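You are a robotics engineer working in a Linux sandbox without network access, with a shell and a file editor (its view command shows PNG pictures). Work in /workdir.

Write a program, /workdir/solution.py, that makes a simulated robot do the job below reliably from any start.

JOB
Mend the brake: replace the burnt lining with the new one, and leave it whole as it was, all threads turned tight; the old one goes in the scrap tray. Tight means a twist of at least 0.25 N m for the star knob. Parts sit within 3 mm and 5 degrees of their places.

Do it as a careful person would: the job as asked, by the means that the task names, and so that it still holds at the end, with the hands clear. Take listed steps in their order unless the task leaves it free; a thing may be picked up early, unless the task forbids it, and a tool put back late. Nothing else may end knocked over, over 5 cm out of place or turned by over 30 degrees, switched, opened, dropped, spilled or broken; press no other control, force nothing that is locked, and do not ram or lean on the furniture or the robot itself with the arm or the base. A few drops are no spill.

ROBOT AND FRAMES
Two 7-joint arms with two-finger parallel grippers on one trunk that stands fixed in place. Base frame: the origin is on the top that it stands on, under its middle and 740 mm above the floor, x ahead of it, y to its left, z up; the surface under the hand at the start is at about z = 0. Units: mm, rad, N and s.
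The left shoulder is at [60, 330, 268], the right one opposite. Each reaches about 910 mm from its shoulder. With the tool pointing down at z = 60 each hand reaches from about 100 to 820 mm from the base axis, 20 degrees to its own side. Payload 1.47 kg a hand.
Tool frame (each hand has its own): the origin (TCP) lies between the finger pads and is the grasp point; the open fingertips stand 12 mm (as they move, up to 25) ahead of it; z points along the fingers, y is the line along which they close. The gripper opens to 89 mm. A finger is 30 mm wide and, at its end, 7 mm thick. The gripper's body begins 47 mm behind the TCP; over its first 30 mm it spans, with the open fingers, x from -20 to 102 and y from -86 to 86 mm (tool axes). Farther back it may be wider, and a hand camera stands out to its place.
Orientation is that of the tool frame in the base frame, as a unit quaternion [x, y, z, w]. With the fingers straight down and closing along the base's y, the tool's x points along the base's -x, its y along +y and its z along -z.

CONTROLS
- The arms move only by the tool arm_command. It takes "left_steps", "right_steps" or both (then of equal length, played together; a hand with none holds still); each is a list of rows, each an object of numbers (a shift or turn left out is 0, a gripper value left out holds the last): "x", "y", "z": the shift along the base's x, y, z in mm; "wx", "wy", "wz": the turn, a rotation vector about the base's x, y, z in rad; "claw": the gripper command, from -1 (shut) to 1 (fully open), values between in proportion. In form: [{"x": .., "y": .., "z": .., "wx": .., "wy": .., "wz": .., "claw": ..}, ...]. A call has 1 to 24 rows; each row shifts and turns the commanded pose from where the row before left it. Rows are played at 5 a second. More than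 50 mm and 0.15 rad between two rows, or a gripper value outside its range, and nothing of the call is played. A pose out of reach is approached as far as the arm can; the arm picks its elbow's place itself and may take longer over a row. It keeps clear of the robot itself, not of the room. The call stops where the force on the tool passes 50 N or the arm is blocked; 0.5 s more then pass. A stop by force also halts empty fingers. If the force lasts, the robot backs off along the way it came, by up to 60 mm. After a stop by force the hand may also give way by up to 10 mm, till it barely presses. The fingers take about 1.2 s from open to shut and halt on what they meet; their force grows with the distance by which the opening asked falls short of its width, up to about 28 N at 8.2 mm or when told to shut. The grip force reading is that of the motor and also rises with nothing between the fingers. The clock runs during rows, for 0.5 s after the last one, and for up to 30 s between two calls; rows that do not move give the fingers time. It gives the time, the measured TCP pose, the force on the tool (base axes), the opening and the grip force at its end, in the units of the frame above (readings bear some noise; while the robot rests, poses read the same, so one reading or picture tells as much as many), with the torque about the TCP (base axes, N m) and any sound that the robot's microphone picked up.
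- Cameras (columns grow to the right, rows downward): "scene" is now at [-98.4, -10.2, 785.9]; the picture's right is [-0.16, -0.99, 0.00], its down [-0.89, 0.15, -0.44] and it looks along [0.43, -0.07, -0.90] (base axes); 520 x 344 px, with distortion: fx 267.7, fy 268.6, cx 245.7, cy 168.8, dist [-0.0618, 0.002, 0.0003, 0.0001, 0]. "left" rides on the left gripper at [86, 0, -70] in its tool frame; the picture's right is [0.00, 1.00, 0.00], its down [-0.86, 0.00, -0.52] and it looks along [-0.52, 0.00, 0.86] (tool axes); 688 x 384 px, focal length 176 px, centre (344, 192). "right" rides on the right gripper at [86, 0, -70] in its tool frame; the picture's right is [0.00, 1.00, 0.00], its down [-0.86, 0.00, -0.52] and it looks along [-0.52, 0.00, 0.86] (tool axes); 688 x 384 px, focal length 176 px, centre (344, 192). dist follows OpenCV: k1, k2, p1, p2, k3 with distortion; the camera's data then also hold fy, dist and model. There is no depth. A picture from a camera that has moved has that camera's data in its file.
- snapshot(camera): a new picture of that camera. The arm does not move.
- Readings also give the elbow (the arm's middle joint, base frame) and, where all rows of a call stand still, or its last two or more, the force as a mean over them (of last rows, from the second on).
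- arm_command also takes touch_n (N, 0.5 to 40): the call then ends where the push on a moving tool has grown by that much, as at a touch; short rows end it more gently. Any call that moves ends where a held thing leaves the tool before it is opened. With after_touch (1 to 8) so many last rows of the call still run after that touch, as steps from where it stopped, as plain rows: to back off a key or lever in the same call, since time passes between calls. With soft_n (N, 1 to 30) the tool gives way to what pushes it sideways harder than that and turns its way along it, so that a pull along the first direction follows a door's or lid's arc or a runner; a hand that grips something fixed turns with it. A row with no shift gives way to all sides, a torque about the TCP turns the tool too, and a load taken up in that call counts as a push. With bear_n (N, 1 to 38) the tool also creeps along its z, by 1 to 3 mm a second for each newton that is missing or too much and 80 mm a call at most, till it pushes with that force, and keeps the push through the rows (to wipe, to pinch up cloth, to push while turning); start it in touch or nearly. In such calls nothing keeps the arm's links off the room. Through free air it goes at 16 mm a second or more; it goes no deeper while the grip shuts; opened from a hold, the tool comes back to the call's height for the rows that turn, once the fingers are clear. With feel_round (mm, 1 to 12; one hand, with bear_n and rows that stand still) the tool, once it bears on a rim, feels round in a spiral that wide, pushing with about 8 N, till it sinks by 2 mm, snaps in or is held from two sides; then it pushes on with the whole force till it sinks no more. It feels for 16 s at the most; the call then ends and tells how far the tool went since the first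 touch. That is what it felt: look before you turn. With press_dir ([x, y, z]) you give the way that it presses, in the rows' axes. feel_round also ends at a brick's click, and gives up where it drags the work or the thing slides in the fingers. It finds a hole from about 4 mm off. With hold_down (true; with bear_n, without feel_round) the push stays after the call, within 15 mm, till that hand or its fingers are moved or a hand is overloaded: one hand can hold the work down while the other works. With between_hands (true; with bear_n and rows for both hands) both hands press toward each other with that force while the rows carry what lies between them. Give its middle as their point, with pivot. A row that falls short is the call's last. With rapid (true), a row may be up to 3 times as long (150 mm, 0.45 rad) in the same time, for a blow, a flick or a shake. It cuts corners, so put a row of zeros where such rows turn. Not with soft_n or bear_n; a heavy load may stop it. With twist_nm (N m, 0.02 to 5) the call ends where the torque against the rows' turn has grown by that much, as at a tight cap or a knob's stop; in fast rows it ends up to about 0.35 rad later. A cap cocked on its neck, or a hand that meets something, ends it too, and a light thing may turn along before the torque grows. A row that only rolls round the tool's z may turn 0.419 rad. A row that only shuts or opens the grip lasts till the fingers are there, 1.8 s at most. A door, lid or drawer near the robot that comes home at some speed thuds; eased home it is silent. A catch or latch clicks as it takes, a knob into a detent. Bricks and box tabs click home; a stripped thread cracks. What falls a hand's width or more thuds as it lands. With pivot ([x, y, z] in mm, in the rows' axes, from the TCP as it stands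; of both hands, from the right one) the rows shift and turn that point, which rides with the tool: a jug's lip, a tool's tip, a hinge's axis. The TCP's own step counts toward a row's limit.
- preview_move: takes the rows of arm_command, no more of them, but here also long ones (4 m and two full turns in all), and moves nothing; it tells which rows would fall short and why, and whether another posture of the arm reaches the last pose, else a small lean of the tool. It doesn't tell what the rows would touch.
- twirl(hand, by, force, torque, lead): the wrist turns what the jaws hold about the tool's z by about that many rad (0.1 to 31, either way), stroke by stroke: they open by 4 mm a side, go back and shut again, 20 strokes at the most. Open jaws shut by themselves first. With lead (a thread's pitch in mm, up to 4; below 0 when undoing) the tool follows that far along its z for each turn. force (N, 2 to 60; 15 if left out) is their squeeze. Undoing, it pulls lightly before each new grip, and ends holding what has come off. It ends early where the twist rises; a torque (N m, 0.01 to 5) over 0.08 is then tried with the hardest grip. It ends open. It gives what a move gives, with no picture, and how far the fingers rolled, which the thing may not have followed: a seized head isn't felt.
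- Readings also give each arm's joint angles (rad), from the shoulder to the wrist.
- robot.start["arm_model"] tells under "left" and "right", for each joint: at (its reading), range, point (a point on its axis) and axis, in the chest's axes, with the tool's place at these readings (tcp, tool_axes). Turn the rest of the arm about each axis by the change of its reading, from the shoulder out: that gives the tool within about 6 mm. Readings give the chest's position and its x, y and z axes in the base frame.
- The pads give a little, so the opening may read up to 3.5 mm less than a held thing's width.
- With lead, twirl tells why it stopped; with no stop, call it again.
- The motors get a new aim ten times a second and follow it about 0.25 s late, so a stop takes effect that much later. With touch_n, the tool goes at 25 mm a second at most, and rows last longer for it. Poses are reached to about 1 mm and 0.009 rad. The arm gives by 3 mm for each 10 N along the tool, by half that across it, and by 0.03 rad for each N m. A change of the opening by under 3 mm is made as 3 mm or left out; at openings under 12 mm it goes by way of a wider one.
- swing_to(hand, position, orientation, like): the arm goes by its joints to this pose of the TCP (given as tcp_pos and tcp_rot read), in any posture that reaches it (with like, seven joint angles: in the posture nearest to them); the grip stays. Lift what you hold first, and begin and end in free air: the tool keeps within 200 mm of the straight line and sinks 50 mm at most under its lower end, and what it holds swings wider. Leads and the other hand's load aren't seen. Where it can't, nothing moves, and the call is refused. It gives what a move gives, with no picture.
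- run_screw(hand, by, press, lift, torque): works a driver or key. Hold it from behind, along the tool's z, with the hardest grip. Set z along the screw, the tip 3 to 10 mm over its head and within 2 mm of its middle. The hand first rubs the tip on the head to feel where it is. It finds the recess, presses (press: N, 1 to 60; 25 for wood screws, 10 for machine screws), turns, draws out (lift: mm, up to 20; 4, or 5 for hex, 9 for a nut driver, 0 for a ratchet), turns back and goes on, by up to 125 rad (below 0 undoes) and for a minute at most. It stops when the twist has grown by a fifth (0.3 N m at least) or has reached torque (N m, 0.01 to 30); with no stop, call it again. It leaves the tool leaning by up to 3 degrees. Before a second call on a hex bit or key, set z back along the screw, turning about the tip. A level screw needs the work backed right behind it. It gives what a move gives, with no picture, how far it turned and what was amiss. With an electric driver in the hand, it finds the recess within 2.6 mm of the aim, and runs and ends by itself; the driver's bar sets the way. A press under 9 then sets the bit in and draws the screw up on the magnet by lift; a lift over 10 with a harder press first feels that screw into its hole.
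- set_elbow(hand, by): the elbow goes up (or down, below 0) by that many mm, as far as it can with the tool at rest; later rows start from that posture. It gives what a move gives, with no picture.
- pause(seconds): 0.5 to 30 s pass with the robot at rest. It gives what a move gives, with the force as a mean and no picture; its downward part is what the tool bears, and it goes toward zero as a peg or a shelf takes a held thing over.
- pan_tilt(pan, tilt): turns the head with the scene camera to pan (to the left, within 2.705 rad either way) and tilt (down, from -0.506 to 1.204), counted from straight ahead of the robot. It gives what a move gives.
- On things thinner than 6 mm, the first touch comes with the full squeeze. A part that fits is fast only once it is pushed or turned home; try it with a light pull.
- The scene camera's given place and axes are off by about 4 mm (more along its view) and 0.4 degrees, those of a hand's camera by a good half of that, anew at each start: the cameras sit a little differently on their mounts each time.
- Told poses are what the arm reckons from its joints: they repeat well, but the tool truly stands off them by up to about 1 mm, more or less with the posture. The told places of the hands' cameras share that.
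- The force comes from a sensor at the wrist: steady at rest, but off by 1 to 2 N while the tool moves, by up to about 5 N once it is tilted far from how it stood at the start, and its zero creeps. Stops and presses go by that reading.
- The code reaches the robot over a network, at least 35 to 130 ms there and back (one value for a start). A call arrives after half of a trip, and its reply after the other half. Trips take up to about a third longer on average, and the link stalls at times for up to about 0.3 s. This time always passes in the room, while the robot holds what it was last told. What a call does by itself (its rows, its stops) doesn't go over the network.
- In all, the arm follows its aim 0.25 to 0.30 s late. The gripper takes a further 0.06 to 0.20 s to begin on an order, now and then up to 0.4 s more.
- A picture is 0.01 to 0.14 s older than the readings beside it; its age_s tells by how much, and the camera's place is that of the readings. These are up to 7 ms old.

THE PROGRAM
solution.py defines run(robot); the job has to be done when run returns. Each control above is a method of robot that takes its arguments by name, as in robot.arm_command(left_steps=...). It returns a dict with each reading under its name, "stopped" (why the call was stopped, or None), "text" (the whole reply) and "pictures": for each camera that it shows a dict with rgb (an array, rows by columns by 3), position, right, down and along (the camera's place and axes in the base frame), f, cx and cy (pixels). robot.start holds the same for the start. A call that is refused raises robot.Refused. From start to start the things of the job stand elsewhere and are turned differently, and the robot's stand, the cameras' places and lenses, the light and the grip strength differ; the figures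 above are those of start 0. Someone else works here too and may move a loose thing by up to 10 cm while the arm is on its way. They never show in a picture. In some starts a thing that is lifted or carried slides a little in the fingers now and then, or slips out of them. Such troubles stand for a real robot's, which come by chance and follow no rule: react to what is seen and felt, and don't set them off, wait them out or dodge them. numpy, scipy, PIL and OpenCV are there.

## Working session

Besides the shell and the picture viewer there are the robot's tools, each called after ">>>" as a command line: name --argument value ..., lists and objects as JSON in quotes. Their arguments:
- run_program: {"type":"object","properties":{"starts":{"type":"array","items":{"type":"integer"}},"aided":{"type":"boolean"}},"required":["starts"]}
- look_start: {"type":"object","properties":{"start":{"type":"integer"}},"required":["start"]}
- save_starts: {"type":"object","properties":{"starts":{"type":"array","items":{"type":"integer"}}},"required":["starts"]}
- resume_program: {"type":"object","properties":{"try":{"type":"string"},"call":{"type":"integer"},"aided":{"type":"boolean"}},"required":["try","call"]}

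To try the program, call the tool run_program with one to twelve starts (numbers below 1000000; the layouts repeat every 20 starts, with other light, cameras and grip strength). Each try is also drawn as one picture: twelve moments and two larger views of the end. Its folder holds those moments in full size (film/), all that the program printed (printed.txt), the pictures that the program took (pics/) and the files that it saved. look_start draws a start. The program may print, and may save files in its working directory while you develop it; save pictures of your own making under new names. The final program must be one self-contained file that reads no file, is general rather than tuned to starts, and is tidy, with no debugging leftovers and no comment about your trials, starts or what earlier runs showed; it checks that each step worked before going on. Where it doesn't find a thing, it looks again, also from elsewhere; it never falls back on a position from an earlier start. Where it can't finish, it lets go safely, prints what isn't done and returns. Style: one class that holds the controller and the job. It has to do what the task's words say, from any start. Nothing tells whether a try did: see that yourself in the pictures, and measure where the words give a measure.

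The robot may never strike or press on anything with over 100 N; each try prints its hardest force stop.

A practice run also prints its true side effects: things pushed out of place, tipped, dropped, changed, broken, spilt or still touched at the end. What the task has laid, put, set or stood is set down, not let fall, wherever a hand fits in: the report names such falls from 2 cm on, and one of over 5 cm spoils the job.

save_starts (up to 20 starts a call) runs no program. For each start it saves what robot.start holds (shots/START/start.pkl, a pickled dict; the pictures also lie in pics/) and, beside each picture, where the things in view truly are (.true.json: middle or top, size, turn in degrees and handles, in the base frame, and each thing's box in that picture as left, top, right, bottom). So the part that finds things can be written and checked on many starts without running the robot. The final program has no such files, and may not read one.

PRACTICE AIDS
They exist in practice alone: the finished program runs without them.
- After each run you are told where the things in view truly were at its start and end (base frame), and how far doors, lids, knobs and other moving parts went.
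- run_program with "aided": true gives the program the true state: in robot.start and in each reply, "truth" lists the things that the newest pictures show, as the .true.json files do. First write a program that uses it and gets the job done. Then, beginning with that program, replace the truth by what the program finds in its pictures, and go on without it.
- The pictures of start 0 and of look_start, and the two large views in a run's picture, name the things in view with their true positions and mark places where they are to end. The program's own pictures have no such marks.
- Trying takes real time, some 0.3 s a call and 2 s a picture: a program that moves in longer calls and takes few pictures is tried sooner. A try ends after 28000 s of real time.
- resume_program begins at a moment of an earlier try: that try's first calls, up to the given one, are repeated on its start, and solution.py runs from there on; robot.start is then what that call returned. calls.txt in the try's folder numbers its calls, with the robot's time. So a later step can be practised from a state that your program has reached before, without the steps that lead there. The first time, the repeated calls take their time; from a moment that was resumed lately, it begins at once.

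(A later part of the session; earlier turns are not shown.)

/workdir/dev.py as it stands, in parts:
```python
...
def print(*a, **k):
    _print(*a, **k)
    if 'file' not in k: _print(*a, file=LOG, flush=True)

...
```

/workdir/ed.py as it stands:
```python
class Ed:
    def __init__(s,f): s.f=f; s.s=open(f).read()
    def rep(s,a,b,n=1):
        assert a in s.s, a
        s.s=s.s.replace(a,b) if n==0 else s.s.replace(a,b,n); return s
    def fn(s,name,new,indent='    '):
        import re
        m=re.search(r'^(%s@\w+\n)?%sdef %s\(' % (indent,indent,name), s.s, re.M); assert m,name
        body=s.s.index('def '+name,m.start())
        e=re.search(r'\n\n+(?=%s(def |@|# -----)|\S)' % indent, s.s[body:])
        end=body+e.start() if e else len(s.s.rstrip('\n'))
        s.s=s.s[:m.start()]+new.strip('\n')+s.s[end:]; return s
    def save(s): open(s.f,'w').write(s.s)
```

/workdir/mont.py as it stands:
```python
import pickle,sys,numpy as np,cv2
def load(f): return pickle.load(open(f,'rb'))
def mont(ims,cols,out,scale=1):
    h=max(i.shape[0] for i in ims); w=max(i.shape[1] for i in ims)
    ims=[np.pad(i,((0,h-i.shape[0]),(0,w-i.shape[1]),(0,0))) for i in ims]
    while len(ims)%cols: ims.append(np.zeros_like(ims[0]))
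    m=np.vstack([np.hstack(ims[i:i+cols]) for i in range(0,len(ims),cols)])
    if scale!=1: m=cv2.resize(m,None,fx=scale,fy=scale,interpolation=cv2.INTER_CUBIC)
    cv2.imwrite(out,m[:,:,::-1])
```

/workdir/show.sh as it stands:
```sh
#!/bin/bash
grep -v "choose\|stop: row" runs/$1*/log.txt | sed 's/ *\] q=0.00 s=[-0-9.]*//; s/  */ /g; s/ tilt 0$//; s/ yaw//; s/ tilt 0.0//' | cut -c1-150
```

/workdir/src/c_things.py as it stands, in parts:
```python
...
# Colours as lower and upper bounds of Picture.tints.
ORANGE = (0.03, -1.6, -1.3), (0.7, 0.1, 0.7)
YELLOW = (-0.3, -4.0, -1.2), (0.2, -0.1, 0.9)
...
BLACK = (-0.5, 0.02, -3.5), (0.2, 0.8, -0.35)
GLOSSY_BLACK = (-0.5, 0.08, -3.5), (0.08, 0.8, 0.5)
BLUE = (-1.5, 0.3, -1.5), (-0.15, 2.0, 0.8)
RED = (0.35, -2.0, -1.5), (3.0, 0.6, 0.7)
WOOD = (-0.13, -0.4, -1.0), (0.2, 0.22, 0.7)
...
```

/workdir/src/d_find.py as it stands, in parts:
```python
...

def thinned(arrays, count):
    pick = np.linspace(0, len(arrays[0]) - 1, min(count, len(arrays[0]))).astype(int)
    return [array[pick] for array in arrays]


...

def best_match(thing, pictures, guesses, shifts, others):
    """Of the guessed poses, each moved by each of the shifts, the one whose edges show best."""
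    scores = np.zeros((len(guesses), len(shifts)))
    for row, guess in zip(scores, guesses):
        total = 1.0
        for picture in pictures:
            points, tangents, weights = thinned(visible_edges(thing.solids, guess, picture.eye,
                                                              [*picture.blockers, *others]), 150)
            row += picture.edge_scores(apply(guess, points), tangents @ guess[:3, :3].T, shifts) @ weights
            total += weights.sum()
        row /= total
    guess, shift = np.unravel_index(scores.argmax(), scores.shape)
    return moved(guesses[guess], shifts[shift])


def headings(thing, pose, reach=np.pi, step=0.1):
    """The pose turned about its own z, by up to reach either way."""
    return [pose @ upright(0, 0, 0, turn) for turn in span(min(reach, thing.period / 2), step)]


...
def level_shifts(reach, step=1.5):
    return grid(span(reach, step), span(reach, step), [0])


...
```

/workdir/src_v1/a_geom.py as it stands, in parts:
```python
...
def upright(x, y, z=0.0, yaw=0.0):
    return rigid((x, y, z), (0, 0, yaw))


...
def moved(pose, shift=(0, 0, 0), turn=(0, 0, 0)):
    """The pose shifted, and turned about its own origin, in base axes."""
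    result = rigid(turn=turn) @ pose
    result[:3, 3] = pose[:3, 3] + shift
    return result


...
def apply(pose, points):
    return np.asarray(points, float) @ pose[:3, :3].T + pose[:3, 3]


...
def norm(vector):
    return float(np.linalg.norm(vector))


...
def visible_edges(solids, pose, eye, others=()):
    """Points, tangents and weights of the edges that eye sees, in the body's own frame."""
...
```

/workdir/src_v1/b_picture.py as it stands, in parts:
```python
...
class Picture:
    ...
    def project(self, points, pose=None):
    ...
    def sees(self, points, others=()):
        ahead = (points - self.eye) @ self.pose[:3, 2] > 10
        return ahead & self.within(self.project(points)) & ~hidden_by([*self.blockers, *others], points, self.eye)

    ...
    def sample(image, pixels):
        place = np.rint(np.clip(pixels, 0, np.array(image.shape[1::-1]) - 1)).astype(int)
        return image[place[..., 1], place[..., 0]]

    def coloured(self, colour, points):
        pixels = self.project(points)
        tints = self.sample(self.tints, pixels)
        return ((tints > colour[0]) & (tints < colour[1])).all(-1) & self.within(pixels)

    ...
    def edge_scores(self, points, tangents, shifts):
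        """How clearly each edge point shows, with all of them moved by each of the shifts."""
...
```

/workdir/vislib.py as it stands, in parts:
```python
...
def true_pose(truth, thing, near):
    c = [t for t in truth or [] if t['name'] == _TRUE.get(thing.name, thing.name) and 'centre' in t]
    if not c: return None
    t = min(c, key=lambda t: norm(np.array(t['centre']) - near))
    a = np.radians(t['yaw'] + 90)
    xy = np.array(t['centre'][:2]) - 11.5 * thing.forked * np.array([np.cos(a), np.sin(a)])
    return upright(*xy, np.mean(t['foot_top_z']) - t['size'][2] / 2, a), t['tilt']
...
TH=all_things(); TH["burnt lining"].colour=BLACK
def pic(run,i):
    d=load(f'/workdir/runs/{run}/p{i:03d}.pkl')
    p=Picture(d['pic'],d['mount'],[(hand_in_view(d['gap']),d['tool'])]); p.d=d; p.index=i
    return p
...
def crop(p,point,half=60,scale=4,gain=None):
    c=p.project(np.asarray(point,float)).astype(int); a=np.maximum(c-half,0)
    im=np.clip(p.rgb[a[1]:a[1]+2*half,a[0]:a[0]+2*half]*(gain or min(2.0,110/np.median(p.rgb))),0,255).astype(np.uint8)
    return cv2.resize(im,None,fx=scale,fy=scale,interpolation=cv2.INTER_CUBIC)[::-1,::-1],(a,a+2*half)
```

```bash
cd /workdir; ./show.sh 027_start10; ./show.sh 027_start19 | awk '($1>270 && $1<420) || /Trying/'
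```

```text
 3.8 UNWIND
 14.4 sighting brake [1, 2, 3] q=0.79 s=0.0 [307.6 50. 0. ] 0.1
 43.7 calibrate brake [4, 5, 6, 7, 8] q=0.79 s=0.0 [308.7 49.9 0. ] -0.2
 43.7 redness [np.float32(-0.21149635), np.float32(0.0053622723)] brake [
 43.7 SEARCH scrap tray
 43.7 sighting scrap tray [1, 2, 3] q=0.38 s=0.0 [ 199.5 -192.3 -0. ] 2.7 | err [-2.5 0.7 -0. ] -0.3
 66.5 sighting scrap tray [9, 10, 11] q=0.36 s=-0.0 [ 202. -192.3 -0. ] 92.8
Giving up: the scrap tray is nowhere to be seen. Not done: replace the burnt lining.
mount [-0.24 0.93 0.78] [-0.33 -0.11 -0.1 ] pictures 13 cpu 29
 274.4 SCRAP burnt lining
 279.7 confirm scrap tray [26] q=0.57 s=-0.0 [ 299.8 -140.4 0. ] 66.0 | err [-1.2 -0.4 0. ] -0.0
 279.7 gauge burnt lining [27] q=0.67 s=0.3 [ 300.4 -129.3 69.7] -90.5 tilt 0.6 | err [-0.8 -1.8 0.7] 0.5
 285.6 down burnt lining [ [ 300.7 -128.6 4.7] -91.5 tilt 0.1 | err [-0.7 -1.1 0.7] 0.5 tilt 1 F [-0.1, 0.1, 0.4] T [0.04, -0.01, 0.03]
 287.8 confirm burnt lining [28] q=0.90 s=-0.2 [ 302.8 -127.1 4. ] -92.8 | err [ 0.4 0.4 -0. ] -0.8
 287.8 TAKE new lining
 293.6 confirm new lining [29] q=0.75 s=-0.1 [396.3 129.4 0. ] 171.2 | err [-0.1 0.8 0. ] 116.2
 300.1 stop: l short [396.8 127.9 29.2] F [-2.4, -1.1, 11.4] T [0.44, -0.1, 0.06]
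 301.6 stop: l short [395.4 129.3 39.1] F [0.0, 0.0, -0.6] T [0.01, 0.0, 0.0]
Trying again: the new lining sticks.
 303.9 TAKE_STOCK new lining
 310.9 confirm new lining [30, 31] q=0.47 s=0.1 [397. 127.1 9.9] 53.2 tilt 0.9 | err [0.7 0.4 9.9] -0.8
 310.9 confirm brake disc [30, 31] q=0.95 s=-0.0 [440.8 222.3 -0. ] -44.9 | err [-0.2 0.3 -0. ] 0.1
 310.9 confirm spring plate [30, 31] q=0.85 s=-0.2 [309.4 17.2 0. ] 3.9 | err [-0.6 0.2 0. ] -0.0
 310.9 TAKE new lining
 317.8 confirm new lining [32] q=0.24 s=0.0 [402.1 127.3 9.9] 55.5 tilt 0.9 | err [5.8 0.6 9.9] 1.5
Trying again: the new lining is not where it was.
 317.8 TAKE_STOCK new lining
 324.8 confirm new lining [33, 34] q=0.45 s=-0.0 [397.5 126.8 9.9] 53.9 tilt 0.9 | err [1.2 0.1 9.9] -0.1
 324.8 confirm brake disc [33, 34] q=0.93 s=0.0 [440.6 222.6 -0. ] -45.7 | err [-0.4 0.6 -0. ] -0.7
 324.8 confirm spring plate [33, 34] q=0.85 s=-0.3 [309.4 17.4 0. ] 10.6 | err [-0.6 0.4 0. ] -0.0
 324.8 confirm new lining [33, 34] q=0.02 s=-0.1 [310.6 150.3 40. ] 105.3 | err [-85.6 23.6 40. ] 51.3
 324.8 SEARCH new lining
 324.8 sighting new lining [33, 34] q=0.50 s=0.0 [208.4 61.3 11. ] -0.4 | err [ 7.9 0.3 11. ] -0.4
 324.8 sighting new lining [33, 34] q=0.86 s=0.0 [395.9 127.3 0. ] 168.6 | err [-0.4 0.6 0. ] 114.6
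 324.8 sighting new lining [33, 34] q=0.37 s=0.0 [359.7 232.8 0. ] -88.6 | err [-36.5 106.1 0. ] -142.6
 335.7 confirm new lining [35, 36] q=0.86 s=0.1 [396.1 127.2 -0. ] -174.5 | err [-0.1 0.5 -0. ] 131.5
 335.7 TAKE new lining
 344.6 confirm new lining [37] q=0.80 s=0.1 [396. 127.3 -0. ] -166.0 | err [-0.2 0.6 -0. ] 140.0
 352.3 THREAD_ON new lining
 359.3 gauge new lining [38] q=0.64 s=0.2 [310.3 150.5 131. ] 0.4 tilt 0.3 | err [ 0.4 0.3 -0. ] 141.4
 359.3 base brake [38] q=0.73 s=0.0 [309.8 150.4 -0. ] -0.3
 362.3 aligned new lining [ [310.2 150.8 123.2] -0.2 tilt 0.3 | err [-0.7 0.6 0.2] 140.8 tilt 0 F [0.3, 0.2, -0.4] T [0.0, 0.03, 0.01]
 365.6 gauge new lining [39] q=0.62 s=0.2 [309.5 150.5 74.6] 8.2 tilt 0.3 | err [-0.4 0.3 0.1] 149.2
 365.6 base brake [39] q=0.62 s=0.0 [310. 150.6 -0. ] -0.3
 367.2 aligned new lining [ [309.7 150.2 74.9] -0.2 tilt 0.3 | err [-0.2 0.4 -0.1] 149.8 tilt 0 F [-0.1, 0.1, -0.9] T [0.01, 0.01, 0.02]
 370.6 down new lining [ [310.2 150.7 48.7] -0.1 tilt 0.2 | err [0.2 0.9 0.2] 149.9 tilt 0 F [0.1, 0.2, -0.3] T [-0.02, 0.01, 0.01]
 372.9 confirm new lining [40] q=0.64 s=0.0 [310.6 150.6 40. ] -10.8 | err [0.7 0.8 0. ] 139.2
 372.9 TAKE brake disc
 376.4 confirm brake disc [41] q=0.01 s=0.0 [442.4 229.6 -0. ] -57.1 | err [ 4.4 -51.4 -0. ] -13.1
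Trying again: the brake disc is not where it was.
 376.4 TAKE_STOCK brake disc
 383.7 confirm brake disc [42, 43 [442.4 226.7 -0. ] -86.2 | err [ 5.4 -71.3 -0. ] -42.2
 383.7 confirm star knob [42, 43] q=0.95 s=-0.0 [326.4 282.8 -0. ] -103.9 | err [ 0.4 0.8 -0. ] 1.1
 383.7 SEARCH brake disc
 383.7 sighting brake disc [42, 43] q=0.89 s=0.0 [437.4 298.7 -0. ] 45.0 | err [ 0.4 0.7 -0. ] -1.0
 383.7 sighting brake disc [42, 43] q=0.38 s=0.0 [105.6 295.6 -0. ] 49.5 | err [-331.4 -2.4 -0. ] 3.5
 391.5 confirm brake disc [44, 45] q=0.96 s=0.2 [437.2 298.4 -0. ] 45.8 | err [ 0.2 0.4 -0. ] -0.2
 391.5 TAKE brake disc
 395.1 confirm brake disc [46] q=0.89 s=0.1 [436.9 298.2 -0. ] 45.4 | err [-0.1 0.2 -0. ] -0.6
 402.7 THREAD_ON brake disc
 406.0 gauge brake disc [47] q=0.92 s=0.0 [310.3 151.3 131.9] 90.2 tilt 0.3 | err [ 0.3 0.3 -0.1] 0.2
 406.0 base brake [47] q=0.82 s=0.0 [309.7 150.4 -0. ] -0.3
 408.2 aligned brake disc [ [309.5 150.5 123.2] 89.8 tilt 0.3 | err [-0.5 0.5 0.2] 0.8 tilt 0 F [0.0, 0.1, -1.4] T [0.0, 0.0, 0.01]
 411.4 gauge brake disc [48] q=0.89 s=0.0 [309.9 149.9 74.9] 89.3 tilt 0.3 | err [-0.1 -0.1 -0.1] 0.3
 411.4 base brake [48] q=0.69 s=0.0 [310. 150.5 -0. ] -0.3
 414.4 aligned brake disc [ [309.9 149.7 74.5] 89.7 tilt 0.4 | err [-0.1 0.7 0.5] -0.3 tilt 0 F [0.1, 0.3, -1.6] T [-0.03, 0.03, 0.0]
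 417.9 down brake disc [ [310.4 150. 51.4] 89.7 tilt 0.3 | err [0.4 0. 0.4] -0.3 tilt 0 F [-0.8, 0.2, -1.1] T [0.02, 0.06, 0.02]
```

```bash
cd /workdir && ./show.sh 027_start19 | head -14; python3 - <<'EOF'
from vislib import *
from PIL import Image
r='027_start19'
ims=[]
for i in (11,12,29,35,36,37,38,40):
    p=pic(r,i); T=true_pose(p.d['truth'],TH['new lining'],np.array([396,127,0]) if i<38 else p.d['poses']['new lining'][:3,3])[0]
    im,_=crop(p,T[:3,3],55,3); ims.append(cv2.resize(im,(330,330)))
ims2=[]
for i in (1,2,3,9):
    p=pic('027_start10',i); im,_=crop(p,[202,-193,10],70,3); ims2.append(cv2.resize(im,(330,330)))
Image.fromarray(np.vstack([np.hstack(ims[:4]),np.hstack(ims[4:]),np.hstack(ims2)])).save('tmp/m.png')
EOF
```

```text
 3.8 UNWIND
 16.4 sighting brake [1, 2, 3] q=0.73 s=0.0 [310.1 151.6 0. ] 0.5
 46.2 calibrate brake [4, 5, 6, 7, 8] q=0.75 s=0.0 [309.9 150.3 0. ] -0.3
 46.2 redness [np.float32(-0.24751186), np.float32(-0.020746231)] brake [
 46.2 SEARCH scrap tray
 46.2 sighting scrap tray [1, 2, 3] q=0.69 s=-0.0 [ 299.9 -139.7 0. ] 66.4 tilt 0.1 | err [-1.1 0.3 0. ] 0.4
 62.5 confirm scrap tray [9, 10] q=0.78 s=-0.0 [ 300.4 -139.7 -0. ] 65.9 tilt 0.1 | err [-0.6 0.3 -0. ] -0.1
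 62.5 SEARCH new lining
 62.5 sighting new lining [1, 2, 3] q=0.90 s=-0.0 [396.5 128.5 0. ] 174.2 | err [ 0.1 -0.1 0. ] 119.2
 74.8 confirm new lining [11, 12] q=0.89 s=-0.0 [396.7 129.5 0. ] 176.1 | err [0.3 0.9 0. ] 121.1
 74.8 TAKE star knob
 74.8 UNWIND
 85.3 confirm star knob [13] q=0.82 s=0.2 [309.8 150.8 107. ] -0.7 | err [-0.2 0.8 -0. ] -0.7
 178.2 PARK star knob
```

View /workdir/tmp/m.png

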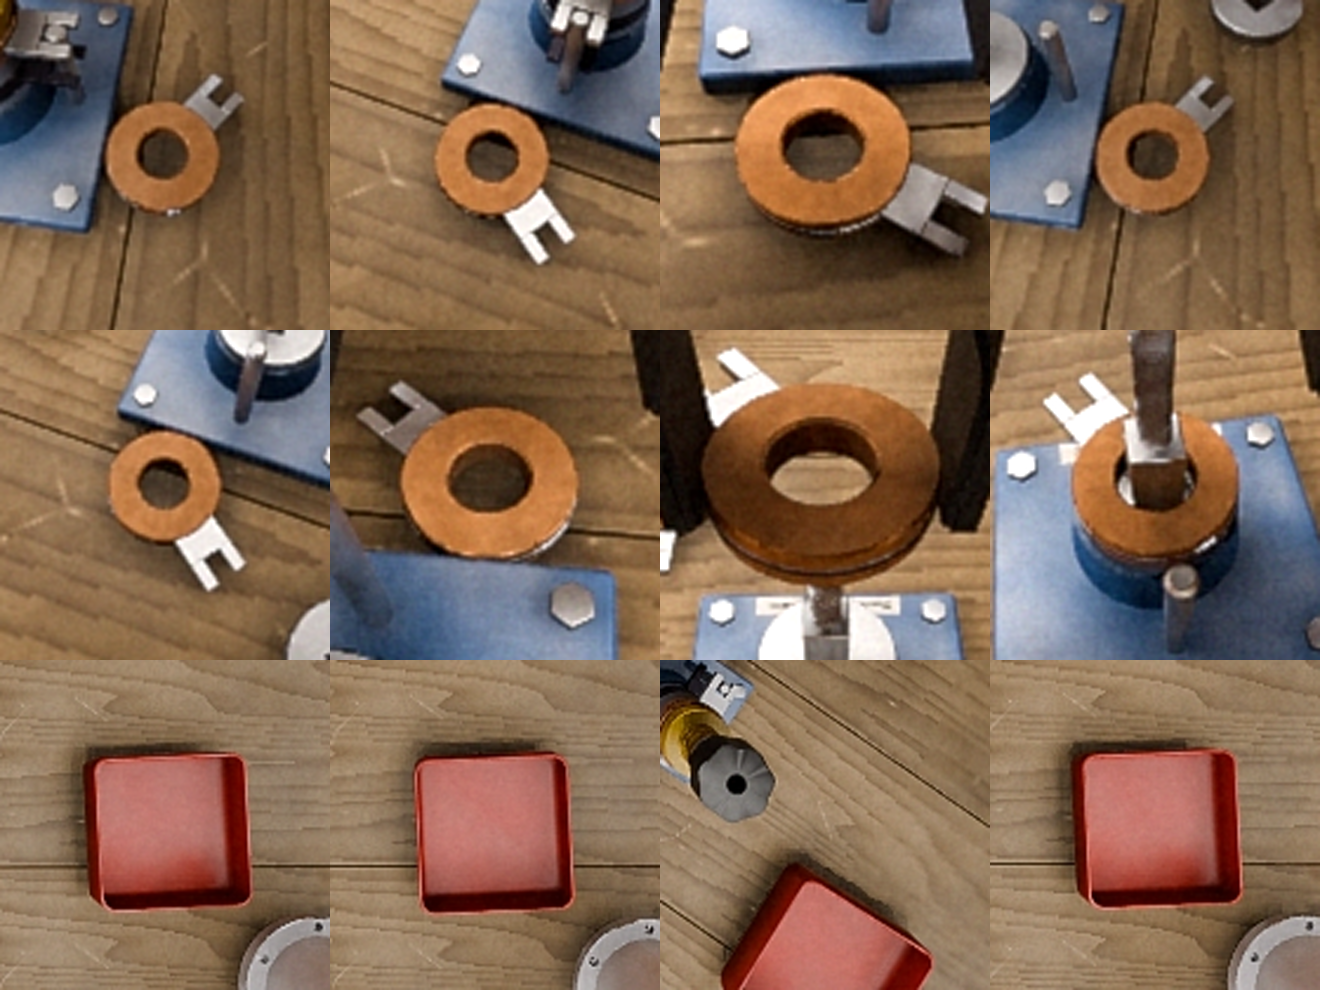

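```bash
cd /workdir && cat > tmp/t2.py <<'EOF'
import sys
sys.path.insert(0,'/workdir')
from vislib import *
runs=[os.path.basename(f) for f in sorted(glob.glob('/workdir/runs/02[457]_*'))]
tray=TH['scrap tray']
for r in runs:
    rows=[]
    for i in (1,2,3):
        p=pic(r,i); t=true_pose(p.d['truth'],tray,np.zeros(3))
        if not t: continue
        f=apply(t[0],tray.face); f=f[p.sees(f,[(tray.solids,t[0])])]
        if len(f): rows.append(p.sample(p.tints,p.project(f)))
    a=np.concatenate(rows)
    print(r, 'r', np.percentile(a[:,0],[10,50,90]), 'b', np.percentile(a[:,1],[10,50,90]), 'r+b', np.percentile(a[:,0]+a[:,1],[5,50]))
EOF
python3 tmp/t2.py
```

```text
024_start0 r [0.38 0.51 0.94] b [-0.08  0.11  0.17] r+b [0.52 0.63]
024_start1 r [0.75 0.84 1.43] b [-0.66  0.01  0.09] r+b [0.61 0.85]
024_start2 r [0.2  0.28 0.48] b [0.13 0.16 0.17] r+b [0.35 0.44]
024_start3 r [0.4  0.51 0.67] b [0.2  0.24 0.25] r+b [0.62 0.76]
025_start20 r [0.5  0.62 0.81] b [0.05 0.16 0.21] r+b [0.7  0.77]
025_start21 r [0.92 1.05 1.77] b [-0.77 -0.27 -0.01] r+b [0.5  0.81]
025_start22 r [0.39 0.49 0.66] b [0.15 0.19 0.21] r+b [0.58 0.67]
025_start23 r [0.3  0.42 0.67] b [0.14 0.23 0.26] r+b [0.53 0.67]
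025_start24 r [0.24 0.31 0.6 ] b [0.13 0.19 0.23] r+b [0.43 0.52]
025_start25 r [0.3  0.38 0.62] b [0.13 0.2  0.24] r+b [0.51 0.61]
025_start26 r [0.32 0.38 0.77] b [0.12 0.24 0.27] r+b [0.56 0.63]
025_start27 r [0.28 0.35 0.97] b [0.09 0.17 0.2 ] r+b [0.46 0.51]
025_start28 r [0.23 0.3  0.5 ] b [0.12 0.18 0.2 ] r+b [0.39 0.48]
025_start29 r [0.32 0.37 0.49] b [0.2  0.24 0.26] r+b [0.55 0.63]
025_start30 r [0.36 0.43 0.83] b [0.1  0.22 0.24] r+b [0.58 0.66]
025_start31 r [0.32 0.4  0.86] b [-0.06  0.14  0.19] r+b [0.49 0.55]
027_start10 r [0.24 0.3  0.68] b [0.06 0.19 0.23] r+b [0.41 0.5 ]
027_start12 r [0.33 0.36 0.64] b [0.18 0.24 0.27] r+b [0.57 0.62]
027_start14 r [0.38 0.45 0.89] b [-0.05  0.18  0.23] r+b [0.58 0.64]
027_start15 r [0.33 0.43 0.51] b [0.19 0.23 0.26] r+b [0.55 0.66]
027_start17 r [0.29 0.34 0.59] b [0.18 0.23 0.25] r+b [0.52 0.58]
027_start18 r [0.62 0.72 0.9 ] b [-0.18  0.07  0.15] r+b [0.58 0.78]
027_start19 r [0.36 0.43 0.6 ] b [0.12 0.17 0.21] r+b [0.53 0.63]
027_start2 r [0.2  0.28 0.49] b [0.13 0.15 0.17] r+b [0.35 0.45]
027_start5 r [0.3  0.36 0.68] b [0.14 0.26 0.28] r+b [0.56 0.63]
027_start8 r [0.31 0.4  1.06] b [-0.02  0.18  0.23] r+b [0.49 0.58]
```

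```bash
cd /workdir && sed -i 's/^RED = (0.35,/RED = (0.14,/' src/c_things.py && cat > tmp/t2.py <<'EOF'
import sys,collections
sys.path.insert(0,'/workdir')
from vislib import *
runs=[os.path.basename(f) for f in sorted(glob.glob('/workdir/runs/02[457]_*'))]
NAME={'lining':'new lining'}
def scene(p):
    out=[]
    for t in p.d['truth']:
        n=NAME.get(t['name'],t['name'])
        if n in TH and 'centre' in t: out.append((TH[n],true_pose([t],TH[n],np.zeros(3))[0],t['tilt']))
    return out
def job(r):
    res=[]
    k=[t for t in pic(r,1).d['truth'] if t['name']=='star knob'][0]['centre']
    for f in sorted(glob.glob(f'/workdir/runs/{r}/p*.pkl')):
        p=pic(r,int(f[-7:-4])); sc=scene(p)+[(TH['brake'],upright(*k[:2]),0)]
        bodies=[(t.solids,T) for t,T,_ in sc]
        for t,T,tilt in sc:
            if tilt>3 or norm(T[:3,3]-p.eye)>420: continue
            f=apply(T,t.face); f=f[p.sees(f,bodies)]
            if len(f)>=10: res.append((t.name,r,p.index,p.coloured(t.colour,f).mean(),np.median(p.sample(p.tints,p.project(f)),axis=0),norm(T[:3,3]-p.eye)))
    return res
if __name__=='__main__':
    from multiprocessing import Pool
    with Pool(2) as P: res=sum(P.map(job,runs),[])
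    for n in TH:
        a=[x for x in res if x[0]==n]
        if not a: continue
        s=np.array([x[3] for x in a]); m=np.array([x[4] for x in a])
        print(n,len(a),'share<0.5:',(s<0.5).sum(),'min',m.min(0),'p2',np.percentile(m,2,axis=0),'p98',np.percentile(m,98,axis=0),'max',m.max(0),TH[n].colour)
        print('   ',[(x[1][4:],x[2],round(x[3],2),x[4].round(2).tolist()) for x in sorted(a,key=lambda x:x[3])[:4] if x[3]<0.5])
EOF
OMP_NUM_THREADS=1 python3 tmp/t2.py | sed 's/np.float64//g; s/\([0-9]\.[0-9][0-9]\)[0-9]*/\1/g'
```

```text
brake 436 share<0.5: 4 min [-0.64  0.28 -0.24] p2 [-0.53  0.32 -0.04] p98 [-0.25  0.67  0.46] max [-0.22  0.7   0.55] ((-1.5, 0.3, -1.5), (-0.15, 2.0, 0.8))
    [('start2', 3, (0.38), [-0.21, 0.28, 0.23]), ('start2', 6, (0.38), [-0.21, 0.28, 0.23]), ('start2', 3, (0.38), [-0.21, 0.28, 0.23]), ('start2', 11, (0.38), [-0.21, 0.28, 0.23])]
scrap tray 337 share<0.5: 3 min [ 0.21 -0.57 -1.93] p2 [ 0.24 -0.21 -0.97] p98 [0.96 0.28 0.28] max [1.16 0.31 0.4 ] ((0.14, -2.0, -1.5), (3.0, 0.6, 0.7))
    [('start18', 43, (0.3), [0.66, 0.20, -1.92]), ('start18', 47, (0.33), [0.64, 0.20, -1.21]), ('start15', 55, (0.4), [0.57, 0.18, -1.54])]
star knob 553 share<0.5: 1 min [-0.27  0.11 -1.81] p2 [-0.23  0.19 -1.48] p98 [-0.03  0.38  0.09] max [0.1  0.43 0.15] ((-0.5, 0.08, -3.5), (0.08, 0.8, 0.5))
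    [('start5', 32, (0.36), [0.10, 0.10, -1.5])]
spring plate 519 share<0.5: 14 min [-0.11 -2.85 -1.5 ] p2 [-0.06 -2.74 -1.12] p98 [ 0.11 -0.15  0.3 ] max [ 0.16 -0.01  0.45] ((-0.3, -4.0, -1.2), (0.2, -0.1, 0.9))
    [('start3', 44, (0.18), [-0.00, -0.05, -0.49]), ('start5', 17, (0.29), [0.14, -1.51, -1.45]), ('start24', 3, (0.38), [-0.00, -0.23, -0.20]), ('start14', 7, (0.38), [0.09, -0.95, -0.92])]
brake disc 214 share<0.5: 2 min [-0.41  0.05 -0.78] p2 [-0.3   0.16 -0.1 ] p98 [-0.06  0.42  0.86] max [0.1  0.46 0.89] ((-0.5, 0.08, -0.6), (0.08, 0.8, 1.2))
    [('start2', 39, (0.0), [0.10, 0.05, -0.77]), ('start2', 40, (0.25), [0.05, 0.07, -0.61])]
burnt lining 206 share<0.5: 144 min [-0.35  0.1  -2.06] p2 [-0.27  0.13 -1.92] p98 [0.02 0.35 0.52] max [0.07 0.38 0.57] ((-0.5, 0.02, -3.5), (0.2, 0.8, -0.35))
    [('start0', 30, (0.0), [-0.23, 0.27, 0.34]), ('start0', 31, (0.0), [-0.21, 0.28, 0.50]), ('start0', 32, (0.0), [-0.20, 0.27, 0.34]), ('start0', 34, (0.0), [-0.20, 0.25, 0.27])]
new lining 566 share<0.5: 4 min [ 0.01 -0.73 -1.61] p2 [ 0.06 -0.58 -0.93] p98 [ 0.3  -0.02  0.31] max [0.48 0.03 0.48] ((0.03, -1.6, -1.3), (0.7, 0.1, 0.7))
    [('start0', 8, (0.05), [0.00, -0.12, 0.20]), ('start2', 35, (0.3), [0.47, -0.73, -1.61]), ('start14', 35, (0.45), [0.36, -0.67, -1.42]), ('start14', 36, (0.47), [0.28, -0.52, -1.24])]
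```

```bash
cd /workdir && python3 - <<'EOF'
from ed import Ed
e=Ed('src/c_things.py')
a=e.s.index('ORANGE ='); b=e.s.index('WOOD =')
e.s=e.s[:a]+'''ORANGE = (0.02, -1.6, -2.2), (0.8, 0.1, 0.8)
YELLOW = (-0.3, -4.0, -2.0), (0.25, -0.08, 0.9)
STEEL = (-0.6, 0.05, -1.2), (0.12, 0.8, 1.3)
BLACK = (-0.6, 0.06, -3.5), (0.13, 0.8, 0.9)
BLUE = (-1.5, 0.2, -1.5), (-0.1, 2.0, 0.9)
RED = (0.14, -2.0, -2.5), (3.0, 0.6, 0.8)
'''+e.s[b:]
e.rep('GLOSSY_BLACK','BLACK').save()
e=Ed('src/d_find.py')
e.fn('best_match','''
def best_match(thing, pictures, guesses, shifts, others):
    """Of the guessed poses, each moved by each of the shifts, the one whose edges show best.

    An edge that shows counts for a pose, one that is missing against it, and a hidden one not at all.
    """
    scores = np.zeros((len(guesses), len(shifts)))
    for row, guess in zip(scores, guesses):
        for picture in pictures:
            edges = visible_edges(thing.solids, guess, picture.eye, [*picture.blockers, *others])
            points, tangents, weights = thinned(edges, 150)
            shown = picture.edge_scores(apply(guess, points), tangents @ guess[:3, :3].T, shifts) - CHANCE_EDGE
            row += shown @ weights * len(edges[0]) / max(len(points), 1)
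    guess, shift = np.unravel_index(scores.argmax(), scores.shape)
    return moved(guesses[guess], shifts[shift])
''',indent='')
e.rep('def thinned(','CHANCE_EDGE = 0.3\n\n\ndef thinned(').save()
EOF
cat > tmp/t3.py <<'EOF'
import sys,collections
sys.path.insert(0,'/workdir'); sys.path.insert(0,'/workdir/tmp')
from vislib import *
from t2 import scene
runs=[os.path.basename(f) for f in sorted(glob.glob('/workdir/runs/02[47]_*'))]
def job(r):
    res=[]
    k=[t for t in pic(r,1).d['truth'] if t['name']=='star knob'][0]['centre']
    for f in sorted(glob.glob(f'/workdir/runs/{r}/p*.pkl'))[8:]:
        p=pic(r,int(f[-7:-4])); sc=scene(p)+[(TH['brake'],upright(*k[:2]),0)]
        for t,T,tilt in sc:
            if not t.forked or t.name=='brake' or tilt>3 or norm(T[:2,3]-p.d['tool'][:2,3])>25: continue
            others=[(u.solids,U) for u,U,_ in sc if U is not T]
            f=apply(T,t.face)
            if p.sees(f,others).sum()<10: continue
            T0=best_match(t,[p],[T],level_shifts(2,0.5),others)
            G=headings(t,T0); rows=[]
            for g in G:
                e=visible_edges(t.solids,g,p.eye,[*p.blockers,*others]); pts,tan,w=thinned(e,150)
                s=p.edge_scores(apply(g,pts),tan@g[:3,:3].T,level_shifts(1.5)); k_=len(e[0])/len(pts)
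                rows.append(((s@w).max()*k_,w.sum()*k_))
            fork=apply(T,[[40,7,7],[40,-7,7],[30,0,7],[47,7,7],[47,-7,7]])
            res.append((t.name,r,p.index,T[2,3],np.array(rows),p.sees(fork,others+[(t.solids,T)]).mean()))
    return res
from multiprocessing import Pool
with Pool(2) as P: res=sum(P.map(job,runs),[])
pickle.dump(res,open('/workdir/tmp/head.pkl','wb'))
EOF
OMP_NUM_THREADS=1 python3 tmp/t3.py; cat > tmp/t4.py <<'EOF'
import pickle,numpy as np
res=pickle.load(open('/workdir/tmp/head.pkl','rb')); print(len(res))
for c in (None,0.15,0.2,0.25,0.3,0.35,0.4):
    bad=[];mar=[]
    for n,r,i,z,rows,vis in res:
        s=rows[:,0]/(1+rows[:,1])*100 if c is None else rows[:,0]-c*rows[:,1]
        m=s[29:34].max()-np.r_[s[:28],s[35:]].max(); mar.append(m)
        if m<0: bad.append((n[:3],r[9:],i,int(z),round(float(vis),1),round(float(m),1)))
    print(c,len(bad),np.percentile(mar,[2,5,10,50]).round(1),bad[:12])
EOF
python3 tmp/t4.py
```

```text
279
None 65 [-5.6 -3.3 -2.4  4.2] [('new', '0', 20, 45, 1.0, -0.3), ('bur', '0', 26, 68, 1.0, -0.9), ('bur', '0', 27, 68, 1.0, -0.4), ('new', '0', 31, 76, 1.0, -0.5), ('new', '0', 42, 64, 1.0, -8.3), ('new', '1', 20, 45, 1.0, -0.1), ('new', '1', 40, 131, 1.0, -3.7), ('new', '1', 41, 74, 1.0, -1.0), ('new', '1', 45, 40, 0.8, -0.6), ('new', '1', 48, 131, 1.0, -2.9), ('new', '3', 23, 45, 1.0, -3.1), ('bur', '3', 29, 69, 1.0, -0.4)]
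0.15 2 [ 3.1  5.4  9.2 18.7] [('new', '0', 42, 64, 1.0, -0.2), ('new', '17', 34, 75, 0.4, -3.5)]
0.2 1 [ 3.1  5.5  9.2 18.1] [('new', '17', 34, 75, 0.4, -2.5)]
0.25 3 [ 2.4  5.5  8.7 16.8] [('new', '17', 34, 75, 0.4, -1.4), ('new', '2', 50, 64, 1.0, -1.1), ('new', '8', 30, 131, 1.0, -0.8)]
0.3 4 [ 0.8  4.6  7.6 16.2] [('new', '0', 42, 64, 1.0, -1.3), ('new', '17', 34, 75, 0.4, -1.9), ('new', '2', 50, 64, 1.0, -3.8), ('new', '8', 30, 131, 1.0, -3.0)]
0.35 9 [-1.   2.1  5.9 14.8] [('new', '0', 42, 64, 1.0, -4.2), ('new', '12', 56, 64, 1.0, -1.1), ('new', '14', 32, 45, 0.8, -2.1), ('new', '14', 48, 64, 1.0, -1.0), ('new', '17', 34, 75, 0.4, -3.0), ('new', '18', 36, 75, 0.4, -0.8), ('new', '2', 50, 64, 1.0, -6.6), ('new', '8', 30, 131, 1.0, -5.2), ('new', '8', 38, 131, 1.0, -0.2)]
0.4 15 [-3.9 -0.3  4.  13.4] [('new', '0', 42, 64, 1.0, -7.0), ('new', '1', 40, 131, 1.0, -0.7), ('new', '12', 56, 64, 1.0, -3.7), ('new', '14', 32, 45, 0.8, -4.4), ('new', '14', 48, 64, 1.0, -4.3), ('new', '17', 34, 75, 0.4, -4.0), ('new', '18', 36, 75, 0.4, -1.9), ('new', '19', 55, 64, 1.0, -1.2), ('new', '2', 38, 131, 0.8, -0.8), ('new', '2', 39, 74, 0.4, -1.0), ('new', '2', 42, 40, 1.0, -0.3), ('new', '2', 50, 64, 1.0, -9.3)]
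```

```bash
cd /workdir && ./show.sh 027_start15 | awk '/THREAD_ON brake disc/{f=1} /TAKE upper/{if(f)exit} f'; grep -h "down\b.*\(disc\|lining\)" runs/02[47]*/log.txt runs/024*/printed.txt | awk '{gsub(/[\[\]]/," "); print}' | grep -v burnt | awk '$10>30 || $9>30' | wc -l; for s in 2 5 12 14 17 18 19 8 15; do echo $s $(grep -c "aligned new" runs/027_start$s/log.txt) $(grep -c "aligned brake" runs/027_start$s/log.txt) $(grep -c "aligned upper" runs/027_start$s/log.txt) $(grep -c "aligned spring" runs/027_start$s/log.txt) $(grep twists runs/027_start$s/log.txt | cut -c1-130); done
```

```text
 361.9 THREAD_ON brake disc
 366.4 gauge brake disc [39] q=0.92 s=-0.1 [308.2 49.6 131.9] 91.8 tilt 0.1 | err [ 0.2 0.6 -0.1] 1.8
 366.4 base brake [39] q=0.77 s=-0.0 [310. 50. 0.] 0.2
 367.7 aligned brake disc [ [309.8 50.1 122. ] 90.4 tilt 0.1 | err [-0.2 0.1 0. ] 1.4 tilt 0 F [-0.2, -0.1, -1.8] T [0.0, -0.04, 0.02]
 370.7 gauge brake disc [40] q=0.80 s=-0.2 [309.3 50.5 75.3] 91.1 tilt 0.1 | err [-0.7 0.5 -0.2] 2.1
 370.7 base brake [40] q=0.51 s=0.0 [309.7 50.4 0. ] 0.2
 373.7 aligned brake disc [ [310.5 50.1 74.4] 90.1 tilt 0.1 | err [-0.5 0.1 -0.6] 2.1 tilt 0 F [0.2, -0.3, -1.5] T [0.03, 0.02, 0.02]
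 375.3 down brake disc [ [310.4 50. 68.7] 89.9 tilt 0.1 | err [-0.6 -0. -0.3] 1.9 tilt 0 F [-0.1, 0.1, -1.5] T [-0.02, -0.03, 0.01]
 376.3 gauge brake disc [41] q=0.75 s=-0.4 [309.6 49.9 74.2] 90.1 tilt 0.1 | err [-0.4 -0.1 -0.3] 2.1
 376.3 base brake [41] q=0.44 s=-0.0 [309.7 50.2 0. ] 0.2
 376.3 aligned brake disc [ [309.6 49.9 74.2] 90.1 tilt 0.1 | err [-0.4 -0.1 -0.3] 2.1 tilt 1 F [0.0, 0.2, -1.8] T [-0.03, 0.0, 0.0]
 378.6 down brake disc [ [309.9 49.7 68.3] 90.0 tilt 0.1 | err [-1.1 -0.3 -0.2] 2.0 tilt 1 F [-0.1, -0.3, -1.5] T [0.05, -0.03, 0.01]
 379.6 gauge brake disc [42] q=0.83 s=-0.3 [309.8 50.2 74.9] 89.5 tilt 0.1 | err [-0.2 0.2 -0.1] 1.5
 379.6 base brake [42] q=0.49 s=0.0 [309.8 50.2 0. ] 0.2
 382.5 aligned brake disc [ [308.8 50.6 75.5] 90.0 tilt 0.1 | err [-0.2 0.6 0. ] 2.0 tilt 0 F [0.0, -0.3, -1.7] T [0.03, 0.0, 0.01]
 384.4 down brake disc [ [309.2 50. 68.3] 90.2 tilt 0.5 | err [-0.8 0. 0.3] 2.2 tilt 0 F [2.6, -0.1, -0.5] T [-0.02, -0.05, 0.03]
 385.4 gauge brake disc [43] q=0.79 s=-0.2 [308.4 50.7 74.6] 90.6 tilt 0.2 | err [-0.6 -0.3 -0.4] 2.6 tilt 1
 385.4 base brake [43] q=0.51 s=-0.0 [309.7 50.2 0. ] 0.2
 387.5 aligned brake disc [ [309.7 51.4 74.3] 90.1 tilt 0.2 | err [-0.3 -0.6 -0.2] 2.1 tilt 1 F [-0.2, -0.1, -1.6] T [0.01, -0.04, 0.01]
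 389.5 down brake disc [ [310. 50.6 68.3] 90.1 tilt 0.3 | err [ 0. -0.4 -0.2] 2.1 tilt 1 F [-0.5, -1.8, -0.8] T [-0.07, -0.03, 0.03]
 390.5 gauge brake disc [44] q=0.84 s=-0.1 [309.8 52. 74.7] 90.6 tilt 0.1 | err [-0.2 -0. 0.2] 2.6 tilt 1
 390.5 base brake [44] q=0.56 s=0.0 [309.6 50.2 0. ] 0.2
 391.8 aligned brake disc [ [309.4 49.2 74.1] 90.1 | err [ 0.4 0.2 -0.4] 3.1 tilt 1 F [0.2, -0.1, -1.6] T [0.01, 0.03, 0.02]
 393.6 down brake disc [ [310.5 49.2 68.7] 90.1 tilt 0.1 | err [ 0.5 0.2 -0.3] 2.1 tilt 1 F [-0.1, 0.5, -0.1] T [0.07, -0.01, 0.03]
 394.6 gauge brake disc [45] q=0.76 s=-0.1 [309.6 49.3 74.7] 88.5 tilt 0.1 | err [-0.4 0.3 0.2] 0.5 tilt 1
 394.6 base brake [45] q=0.51 s=0.0 [309.6 50.2 0. ] 0.2
 397.5 aligned brake disc [ [310.3 51.3 75. ] 90.1 tilt 0.1 | err [ 0.3 0.3 -0.5] 1.1 tilt 1 F [-0.1, 0.1, -1.9] T [-0.03, -0.02, 0.01]
 399.3 down brake disc [ [310.4 50.9 68. ] 90.1 tilt 0.1 | err [ 0.4 0.9 -0.5] 1.1 tilt 1 F [-0.2, 0.1, -1.9] T [-0.02, -0.03, 0.01]
Trying again: the brake disc does not go down to its seat.
 403.1 TAKE_STOCK brake disc
 408.9 confirm upper lining [46, 47] q=0.78 s=0.2 [443. -1.2 -0. ] -44.6 | err [ 1.2 -0.3 -0. ] 0.4
 408.9 confirm spring plate [47] q=0.73 s=-0.1 [192.8 49.4 0. ] 29.7 | err [-1.2 0.4 0. ] 0.0
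 408.9 confirm star knob [46] q=0.86 s=0.3 [309.6 181.5 -0. ] -102.3 | err [ 0.6 0.5 -0. ] 0.7
 408.9 PARK brake disc
 412.6 gauge brake disc [48] q=0.74 s=-0.1 [440.9 96.9 45.2] -9.1 tilt 0.2 | err [-0.1 0.9 -0.3] 0.9 tilt 1
 417.1 down brake disc [ [441.7 98.1 0.2] -8.7 tilt 0.2 | err [-0.3 1.1 0.2] 0.3 tilt 0 F [0.0, -0.1, -1.8] T [0.01, -0.01, 0.01]
 419.4 TAKE_STOCK brake disc
 426.1 confirm brake disc [49, 50] q=0.84 s=-0.1 [442.6 97.8 -0. ] -5.0 | err [ 0.6 0.8 -0. ] 4.0
 426.1 confirm upper lining [49, 50] q=0.93 s=0.1 [442.6 -1.3 -0. ] -44.8 | err [ 0.7 -0.4 -0. ] 0.2
 426.1 TAKE brake disc
 432.6 confirm brake disc [51] q=0.83 s=-0.1 [442.1 97.9 0. ] -10.0 | err [0.1 0.9 0. ] -1.0
 439.9 THREAD_ON brake disc
 444.6 gauge brake disc [52] q=0.93 s=-0.5 [307.2 50.5 131.3] 91.3 tilt 0.2 | err [-0.8 0.5 -0.2] 0.3
 444.6 base brake [52] q=0.84 s=-0.0 [309.9 50.2 0. ] 0.2
 447.5 aligned brake disc [ [310.2 50.6 122.8] 89.8 tilt 0.2 | err [-0.8 0.6 -0.2] 0.8 tilt 0 F [-0.2, -0.2, -1.9] T [0.02, -0.04, 0.01]
 450.7 gauge brake disc [53] q=0.78 s=-0.4 [309.4 50.1 74.2] 89.6 tilt 0.2 | err [-0.6 0.1 -0.3] 0.6
 450.7 base brake [53] q=0.41 s=0.0 [309.8 50.2 0. ] 0.2
 453.6 aligned brake disc [ [308.9 49.8 75.2] 90.2 tilt 0.4 | err [-1.1 -0.2 0.2] 0.2 tilt 0 F [-0.1, 0.0, -1.7] T [-0.01, -0.01, 0.01]
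 457.1 down brake disc [ [309.2 49.9 50.9] 90.2 tilt 0.4 | err [-0.8 -0.1 -0.1] 0.2 tilt 0 F [0.2, 0.0, -1.7] T [-0.01, 0.03, 0.01]
 459.3 confirm brake disc [54] q=0.89 s=-0.1 [310.3 49.4 51. ] 88.6 | err [ 0.3 -0.6 0. ] -1.4
81
2 2 2 2 1 649.0 twists [0.0, 0.0, 0.04, 0.09, 0.12, 0.13, 0.13, 0.08, -0.08, 0.2, 0.03, 0.23, 0.23, 0.32, 0.07, 0.42, 0.39, 0.25, 0.56] s
5 2 4 2 1 572.0 twists [0.0, 0.0, 0.12, 0.13, 0.17, 0.16, 0.21, 0.22, 0.22, 0.13, 0.16, 0.19, 0.39, 0.33, 0.5, 0.56] star knob [] q=0.00
12 2 2 3 1 633.2 twists [0.0, 0.0, 0.12, 0.12, 0.17, 0.17, 0.13, 0.1, 0.2, 0.34, 0.21, 0.46, 0.45] star knob [] q=0.00 s=-0.0
14 3 2 2 1 585.5 twists [0.0, 0.0, 0.11, 0.12, 0.12, 0.13, 0.15, 0.14, 0.21, 0.23, 0.17, 0.3, 0.32, 0.39, 0.45, 0.34, 0.52] star knob [] q
17 2 2 2 1 575.7 twists [0.0, 0.0, -0.08, 0.0, 0.13, -0.11, -0.12, 0.17, 0.1, 0.22, 0.06, 0.28, 0.29, 0.37, 0.41, 0.2, 0.5, 0.26, 0.43] st
18 4 2 2 2 619.5 twists [0.0, 0.0, 0.11, 0.12, 0.1, 0.14, 0.16, 0.12, -0.01, 0.02, 0.25, 0.32, 0.24, 0.16, 0.23, 0.51, 0.49] star knob []
19 2 2 2 1 605.3 twists [0.0, 0.0, 0.06, 0.08, 0.0, 0.16, 0.15, 0.13, 0.17, 0.25, 0.13, 0.14, 0.33, 0.14, 0.23, 0.19, 0.34, 0.45, 0.46] st
8 2 2 2 1 521.8 twists [0.0, 0.0, 0.1, 0.09, 0.1, 0.12, 0.15, 0.14, 0.14, 0.13, 0.24, 0.28, 0.3, 0.17, 0.21, 0.47, 0.43] star knob [] q=0
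15 2 9 2 1 646.0 twists [0.0, 0.0, 0.12, 0.12, 0.14, 0.15, 0.17, 0.21, 0.2, 0.22, 0.3, 0.4, 0.3, 0.49, 0.35, 0.45] star knob [] q=0.00 s=-
```

```bash
cd /workdir && ./show.sh 027_start5 | awk '/THREAD_ON brake disc/{f=1} /TAKE upper/{if(f)exit} f' | grep "aligned\|down" | cut -c1-110; ./show.sh 027_start18 | awk '/THREAD_ON new/{f=1} /TAKE brake/{if(f)exit} f'| grep "aligned\|down" | cut -c1-110;  ./show.sh 027_start14 | awk '/THREAD_ON new/{f=1} /TAKE brake/{if(f)exit} f'| grep "aligned\|down" | cut -c1-110; ./show.sh 027_start12 | awk '/THREAD_ON upper/{f=1} /TAKE spring/{if(f)exit} f'| grep "aligned\|down\|Try" | cut -c1-110; ./show.sh 027_start18 | awk '/THREAD_ON spring/{f=1} /TAKE star/{if(f)exit} f'| cut -c1-130;
```

```text
 365.9 aligned brake disc [ [310.1 100.3 122.8] -0.0 tilt 0.5 | err [ 0.1 0.3 -0.2] -0.0 tilt 0 F [0.0, 0.0, -
 372.2 aligned brake disc [ [310.6 100.2 74.4] -0.4 tilt 0.5 | err [-0.4 0.2 -0.1] 0.6 tilt 0 F [0.2, 0.3, -1.
 374.1 down brake disc [ [310.2 100. 68.3] -0.4 tilt 0.5 | err [-0.8 0. -0.2] 0.6 tilt 1 F [-0.1, 0.1, -1.8] T
 375.1 aligned brake disc [ [310.1 100.3 74.6] -0.5 tilt 0.5 | err [0.1 0.3 0.1] 0.5 tilt 1 F [0.1, 0.2, -1.7]
 377.4 down brake disc [ [310.3 100.1 68.2] -0.5 tilt 0.5 | err [-0.7 0.1 -0.3] 0.5 tilt 2 F [0.1, 0.0, -1.6] 
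 380.9 aligned brake disc [ [309.2 100.5 74.8] 0.5 tilt 0.3 | err [ 0.2 0.5 -0.2] 0.5 tilt 0 F [-0.2, 0.1, -1.
 384.2 down brake disc [ [309.9 100.9 51.2] 0.4 tilt 0.3 | err [-0.1 0.9 0.2] 0.4 tilt 0 F [-1.0, 1.1, 2.9] T 
 364.0 aligned new lining [ [310.2 150.2 123.1] 0.1 tilt 0.3 | err [0.7 0.2 0.1] 0.1 tilt 0 F [-1.1, 0.1, -0.5
 370.5 aligned new lining [ [310. 150. 74.9] -0.2 tilt 0.2 | err [ 1.4 -0.6 -0.1] 7.8 tilt 0 F [-0.5, 0.1, -0.
 373.3 down new lining [ [310.8 149.7 58.3] -0.2 tilt 0.4 | err [ 2.2 0.1 -3.7] 7.8 tilt 15 F [0.3, -0.3, 0.1]
 378.6 aligned new lining [ [310.4 149.3 75. ] -0.4 tilt 0.2 | err [ 0.7 0.7 -0.5] 7.6 tilt 1 F [-0.6, 0.3, -0
 380.5 down new lining [ [310.9 149.1 67.5] 0.0 tilt 0.5 | err [ 0.3 0.7 -1. ] 7.0 tilt 2 F [-1.2, 0.3, 0.5] T
 384.9 aligned new lining [ [309.2 150.3 75.1] -0.1 tilt 0.4 | err [ 1.7 0.3 -0.9] -0.1 tilt 2 F [-0.7, 0.5, -
 388.3 down new lining [ [310.4 149.9 49.5] -0.2 tilt 0.4 | err [ 1.9 -0.1 -0.5] -0.2 tilt 1 F [2.8, 1.1, 0.4]
 346.9 aligned new lining [ [309.5 49.7 123.6] 0.4 tilt 0.5 | err [-1. -0.3 0.1] 0.4 tilt 0 F [0.5, -0.2, -1.0
 351.7 aligned new lining [ [309.1 49.3 75.3] 0.2 tilt 0.2 | err [-1.5 -0.1 -0.2] 7.2 tilt 0 F [0.5, 0.1, -0.8
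 353.4 down new lining [ [309.3 49.5 68.2] -0.3 tilt 0.2 | err [-1.4 -0.1 -0.8] 7.7 tilt 4 F [0.0, -0.3, -0.7]
 357.6 aligned new lining [ [308.9 48.7 75.2] 0.6 tilt 0.5 | err [-0.6 -0.3 -0.3] 0.6 tilt 1 F [0.4, 0.1, -1.0
 361.0 down new lining [ [308.8 49. 47.3] 0.6 tilt 0.5 | err [-0.7 -1. -0.2] 0.6 tilt 0 F [0.2, -0.1, -1.0] T 
Trying again: the upper lining slipped out of the fingers.
Trying again: the upper lining slipped out of the fingers.
 464.9 aligned upper lining [ [261. 48. 122.9] -0.3 tilt 0.2 | err [ 0.5 -1. -0.1] -0.3 tilt 0 F [-0.5, 0.0, -
 471.2 aligned upper lining [ [260. 48.2 74.3] 0.1 tilt 0.3 | err [ 1.5 -0.8 -0.7] 0.1 tilt 0 F [-0.4, 0.2, 0.
 473.2 down upper lining [ [260.2 47.9 68.3] 0.1 tilt 0.2 | err [ 0.7 -1.1 -0.2] 0.1 tilt 1 F [0.1, 0.8, 0.8] 
 477.3 aligned upper lining [ [260.2 48.2 75.4] -0.1 tilt 0.2 | err [ 0.7 -0.8 -0.1] -0.1 tilt 1 F [-0.3, -0.2
 479.6 down upper lining [ [260.2 48.1 64.1] -0.1 tilt 0.3 | err [ 0.7 -0.9 -0.4] -0.1 tilt 0 F [-0.8, 0.2, 1.
 461.6 THREAD_ON spring plate
 464.6 gauge spring plate [49] q=0.47 s=-0.2 [310.8 149.5 131.3] 28.6 | err [-0.2 0.5 -0.2] 0.0
 464.6 base brake [49] q=0.78 s=-0.0 [310.7 149.7 0. ] -0.2
 467.5 aligned spring plate [ [311.4 149.9 122.9] 28.6 tilt 0.1 | err [ 0.4 -0.1 -0.1] -0.0 tilt 0 F [-1.0, 0.2, -1.5] T [-0.04, -
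 470.2 down spring plate [ [311.1 149.7 113.9] 28.6 tilt 0.1 | err [ 0.1 0.7 -0.1] -0.0 tilt 0 F [-1.0, 0.3, -1.4] T [-0.05, -0.15
 473.2 down spring plate [ [311.1 149.5 113.7] 28.6 tilt 0.1 | err [ 0.1 0.5 -0.3] -0.0 tilt 0 F [-1.3, 0.1, -1.4] T [-0.02, -0.2,
 474.2 gauge spring plate [50] q=0.46 s=-0.2 [311.9 148.9 120.8] 28.9 tilt 0.1 | err [ 0.9 -0.1 -0.2] 0.0
 474.2 base brake [50] q=0.81 s=-0.0 [310.8 149.7 0. ] -0.2
 476.5 aligned spring plate [ [309.4 149.6 121.1] 28.9 tilt 0.1 | err [ 0.4 -0.4 0.1] 0.0 tilt 0 F [-0.8, -0.1, -1.7] T [0.02, -0.
 482.8 down spring plate [ [309.6 150. 74.8] 28.9 tilt 0.1 | err [ 0.6 0. -0.2] 0.0 tilt 0 F [-2.2, 0.8, 2.6] T [0.01, -0.14, 0.01
 485.5 confirm spring plate [51] q=0.83 s=0.3 [310.4 149.5 76.5] 28.2 | err [ 1.4 -0.5 1.5] -0.0
```

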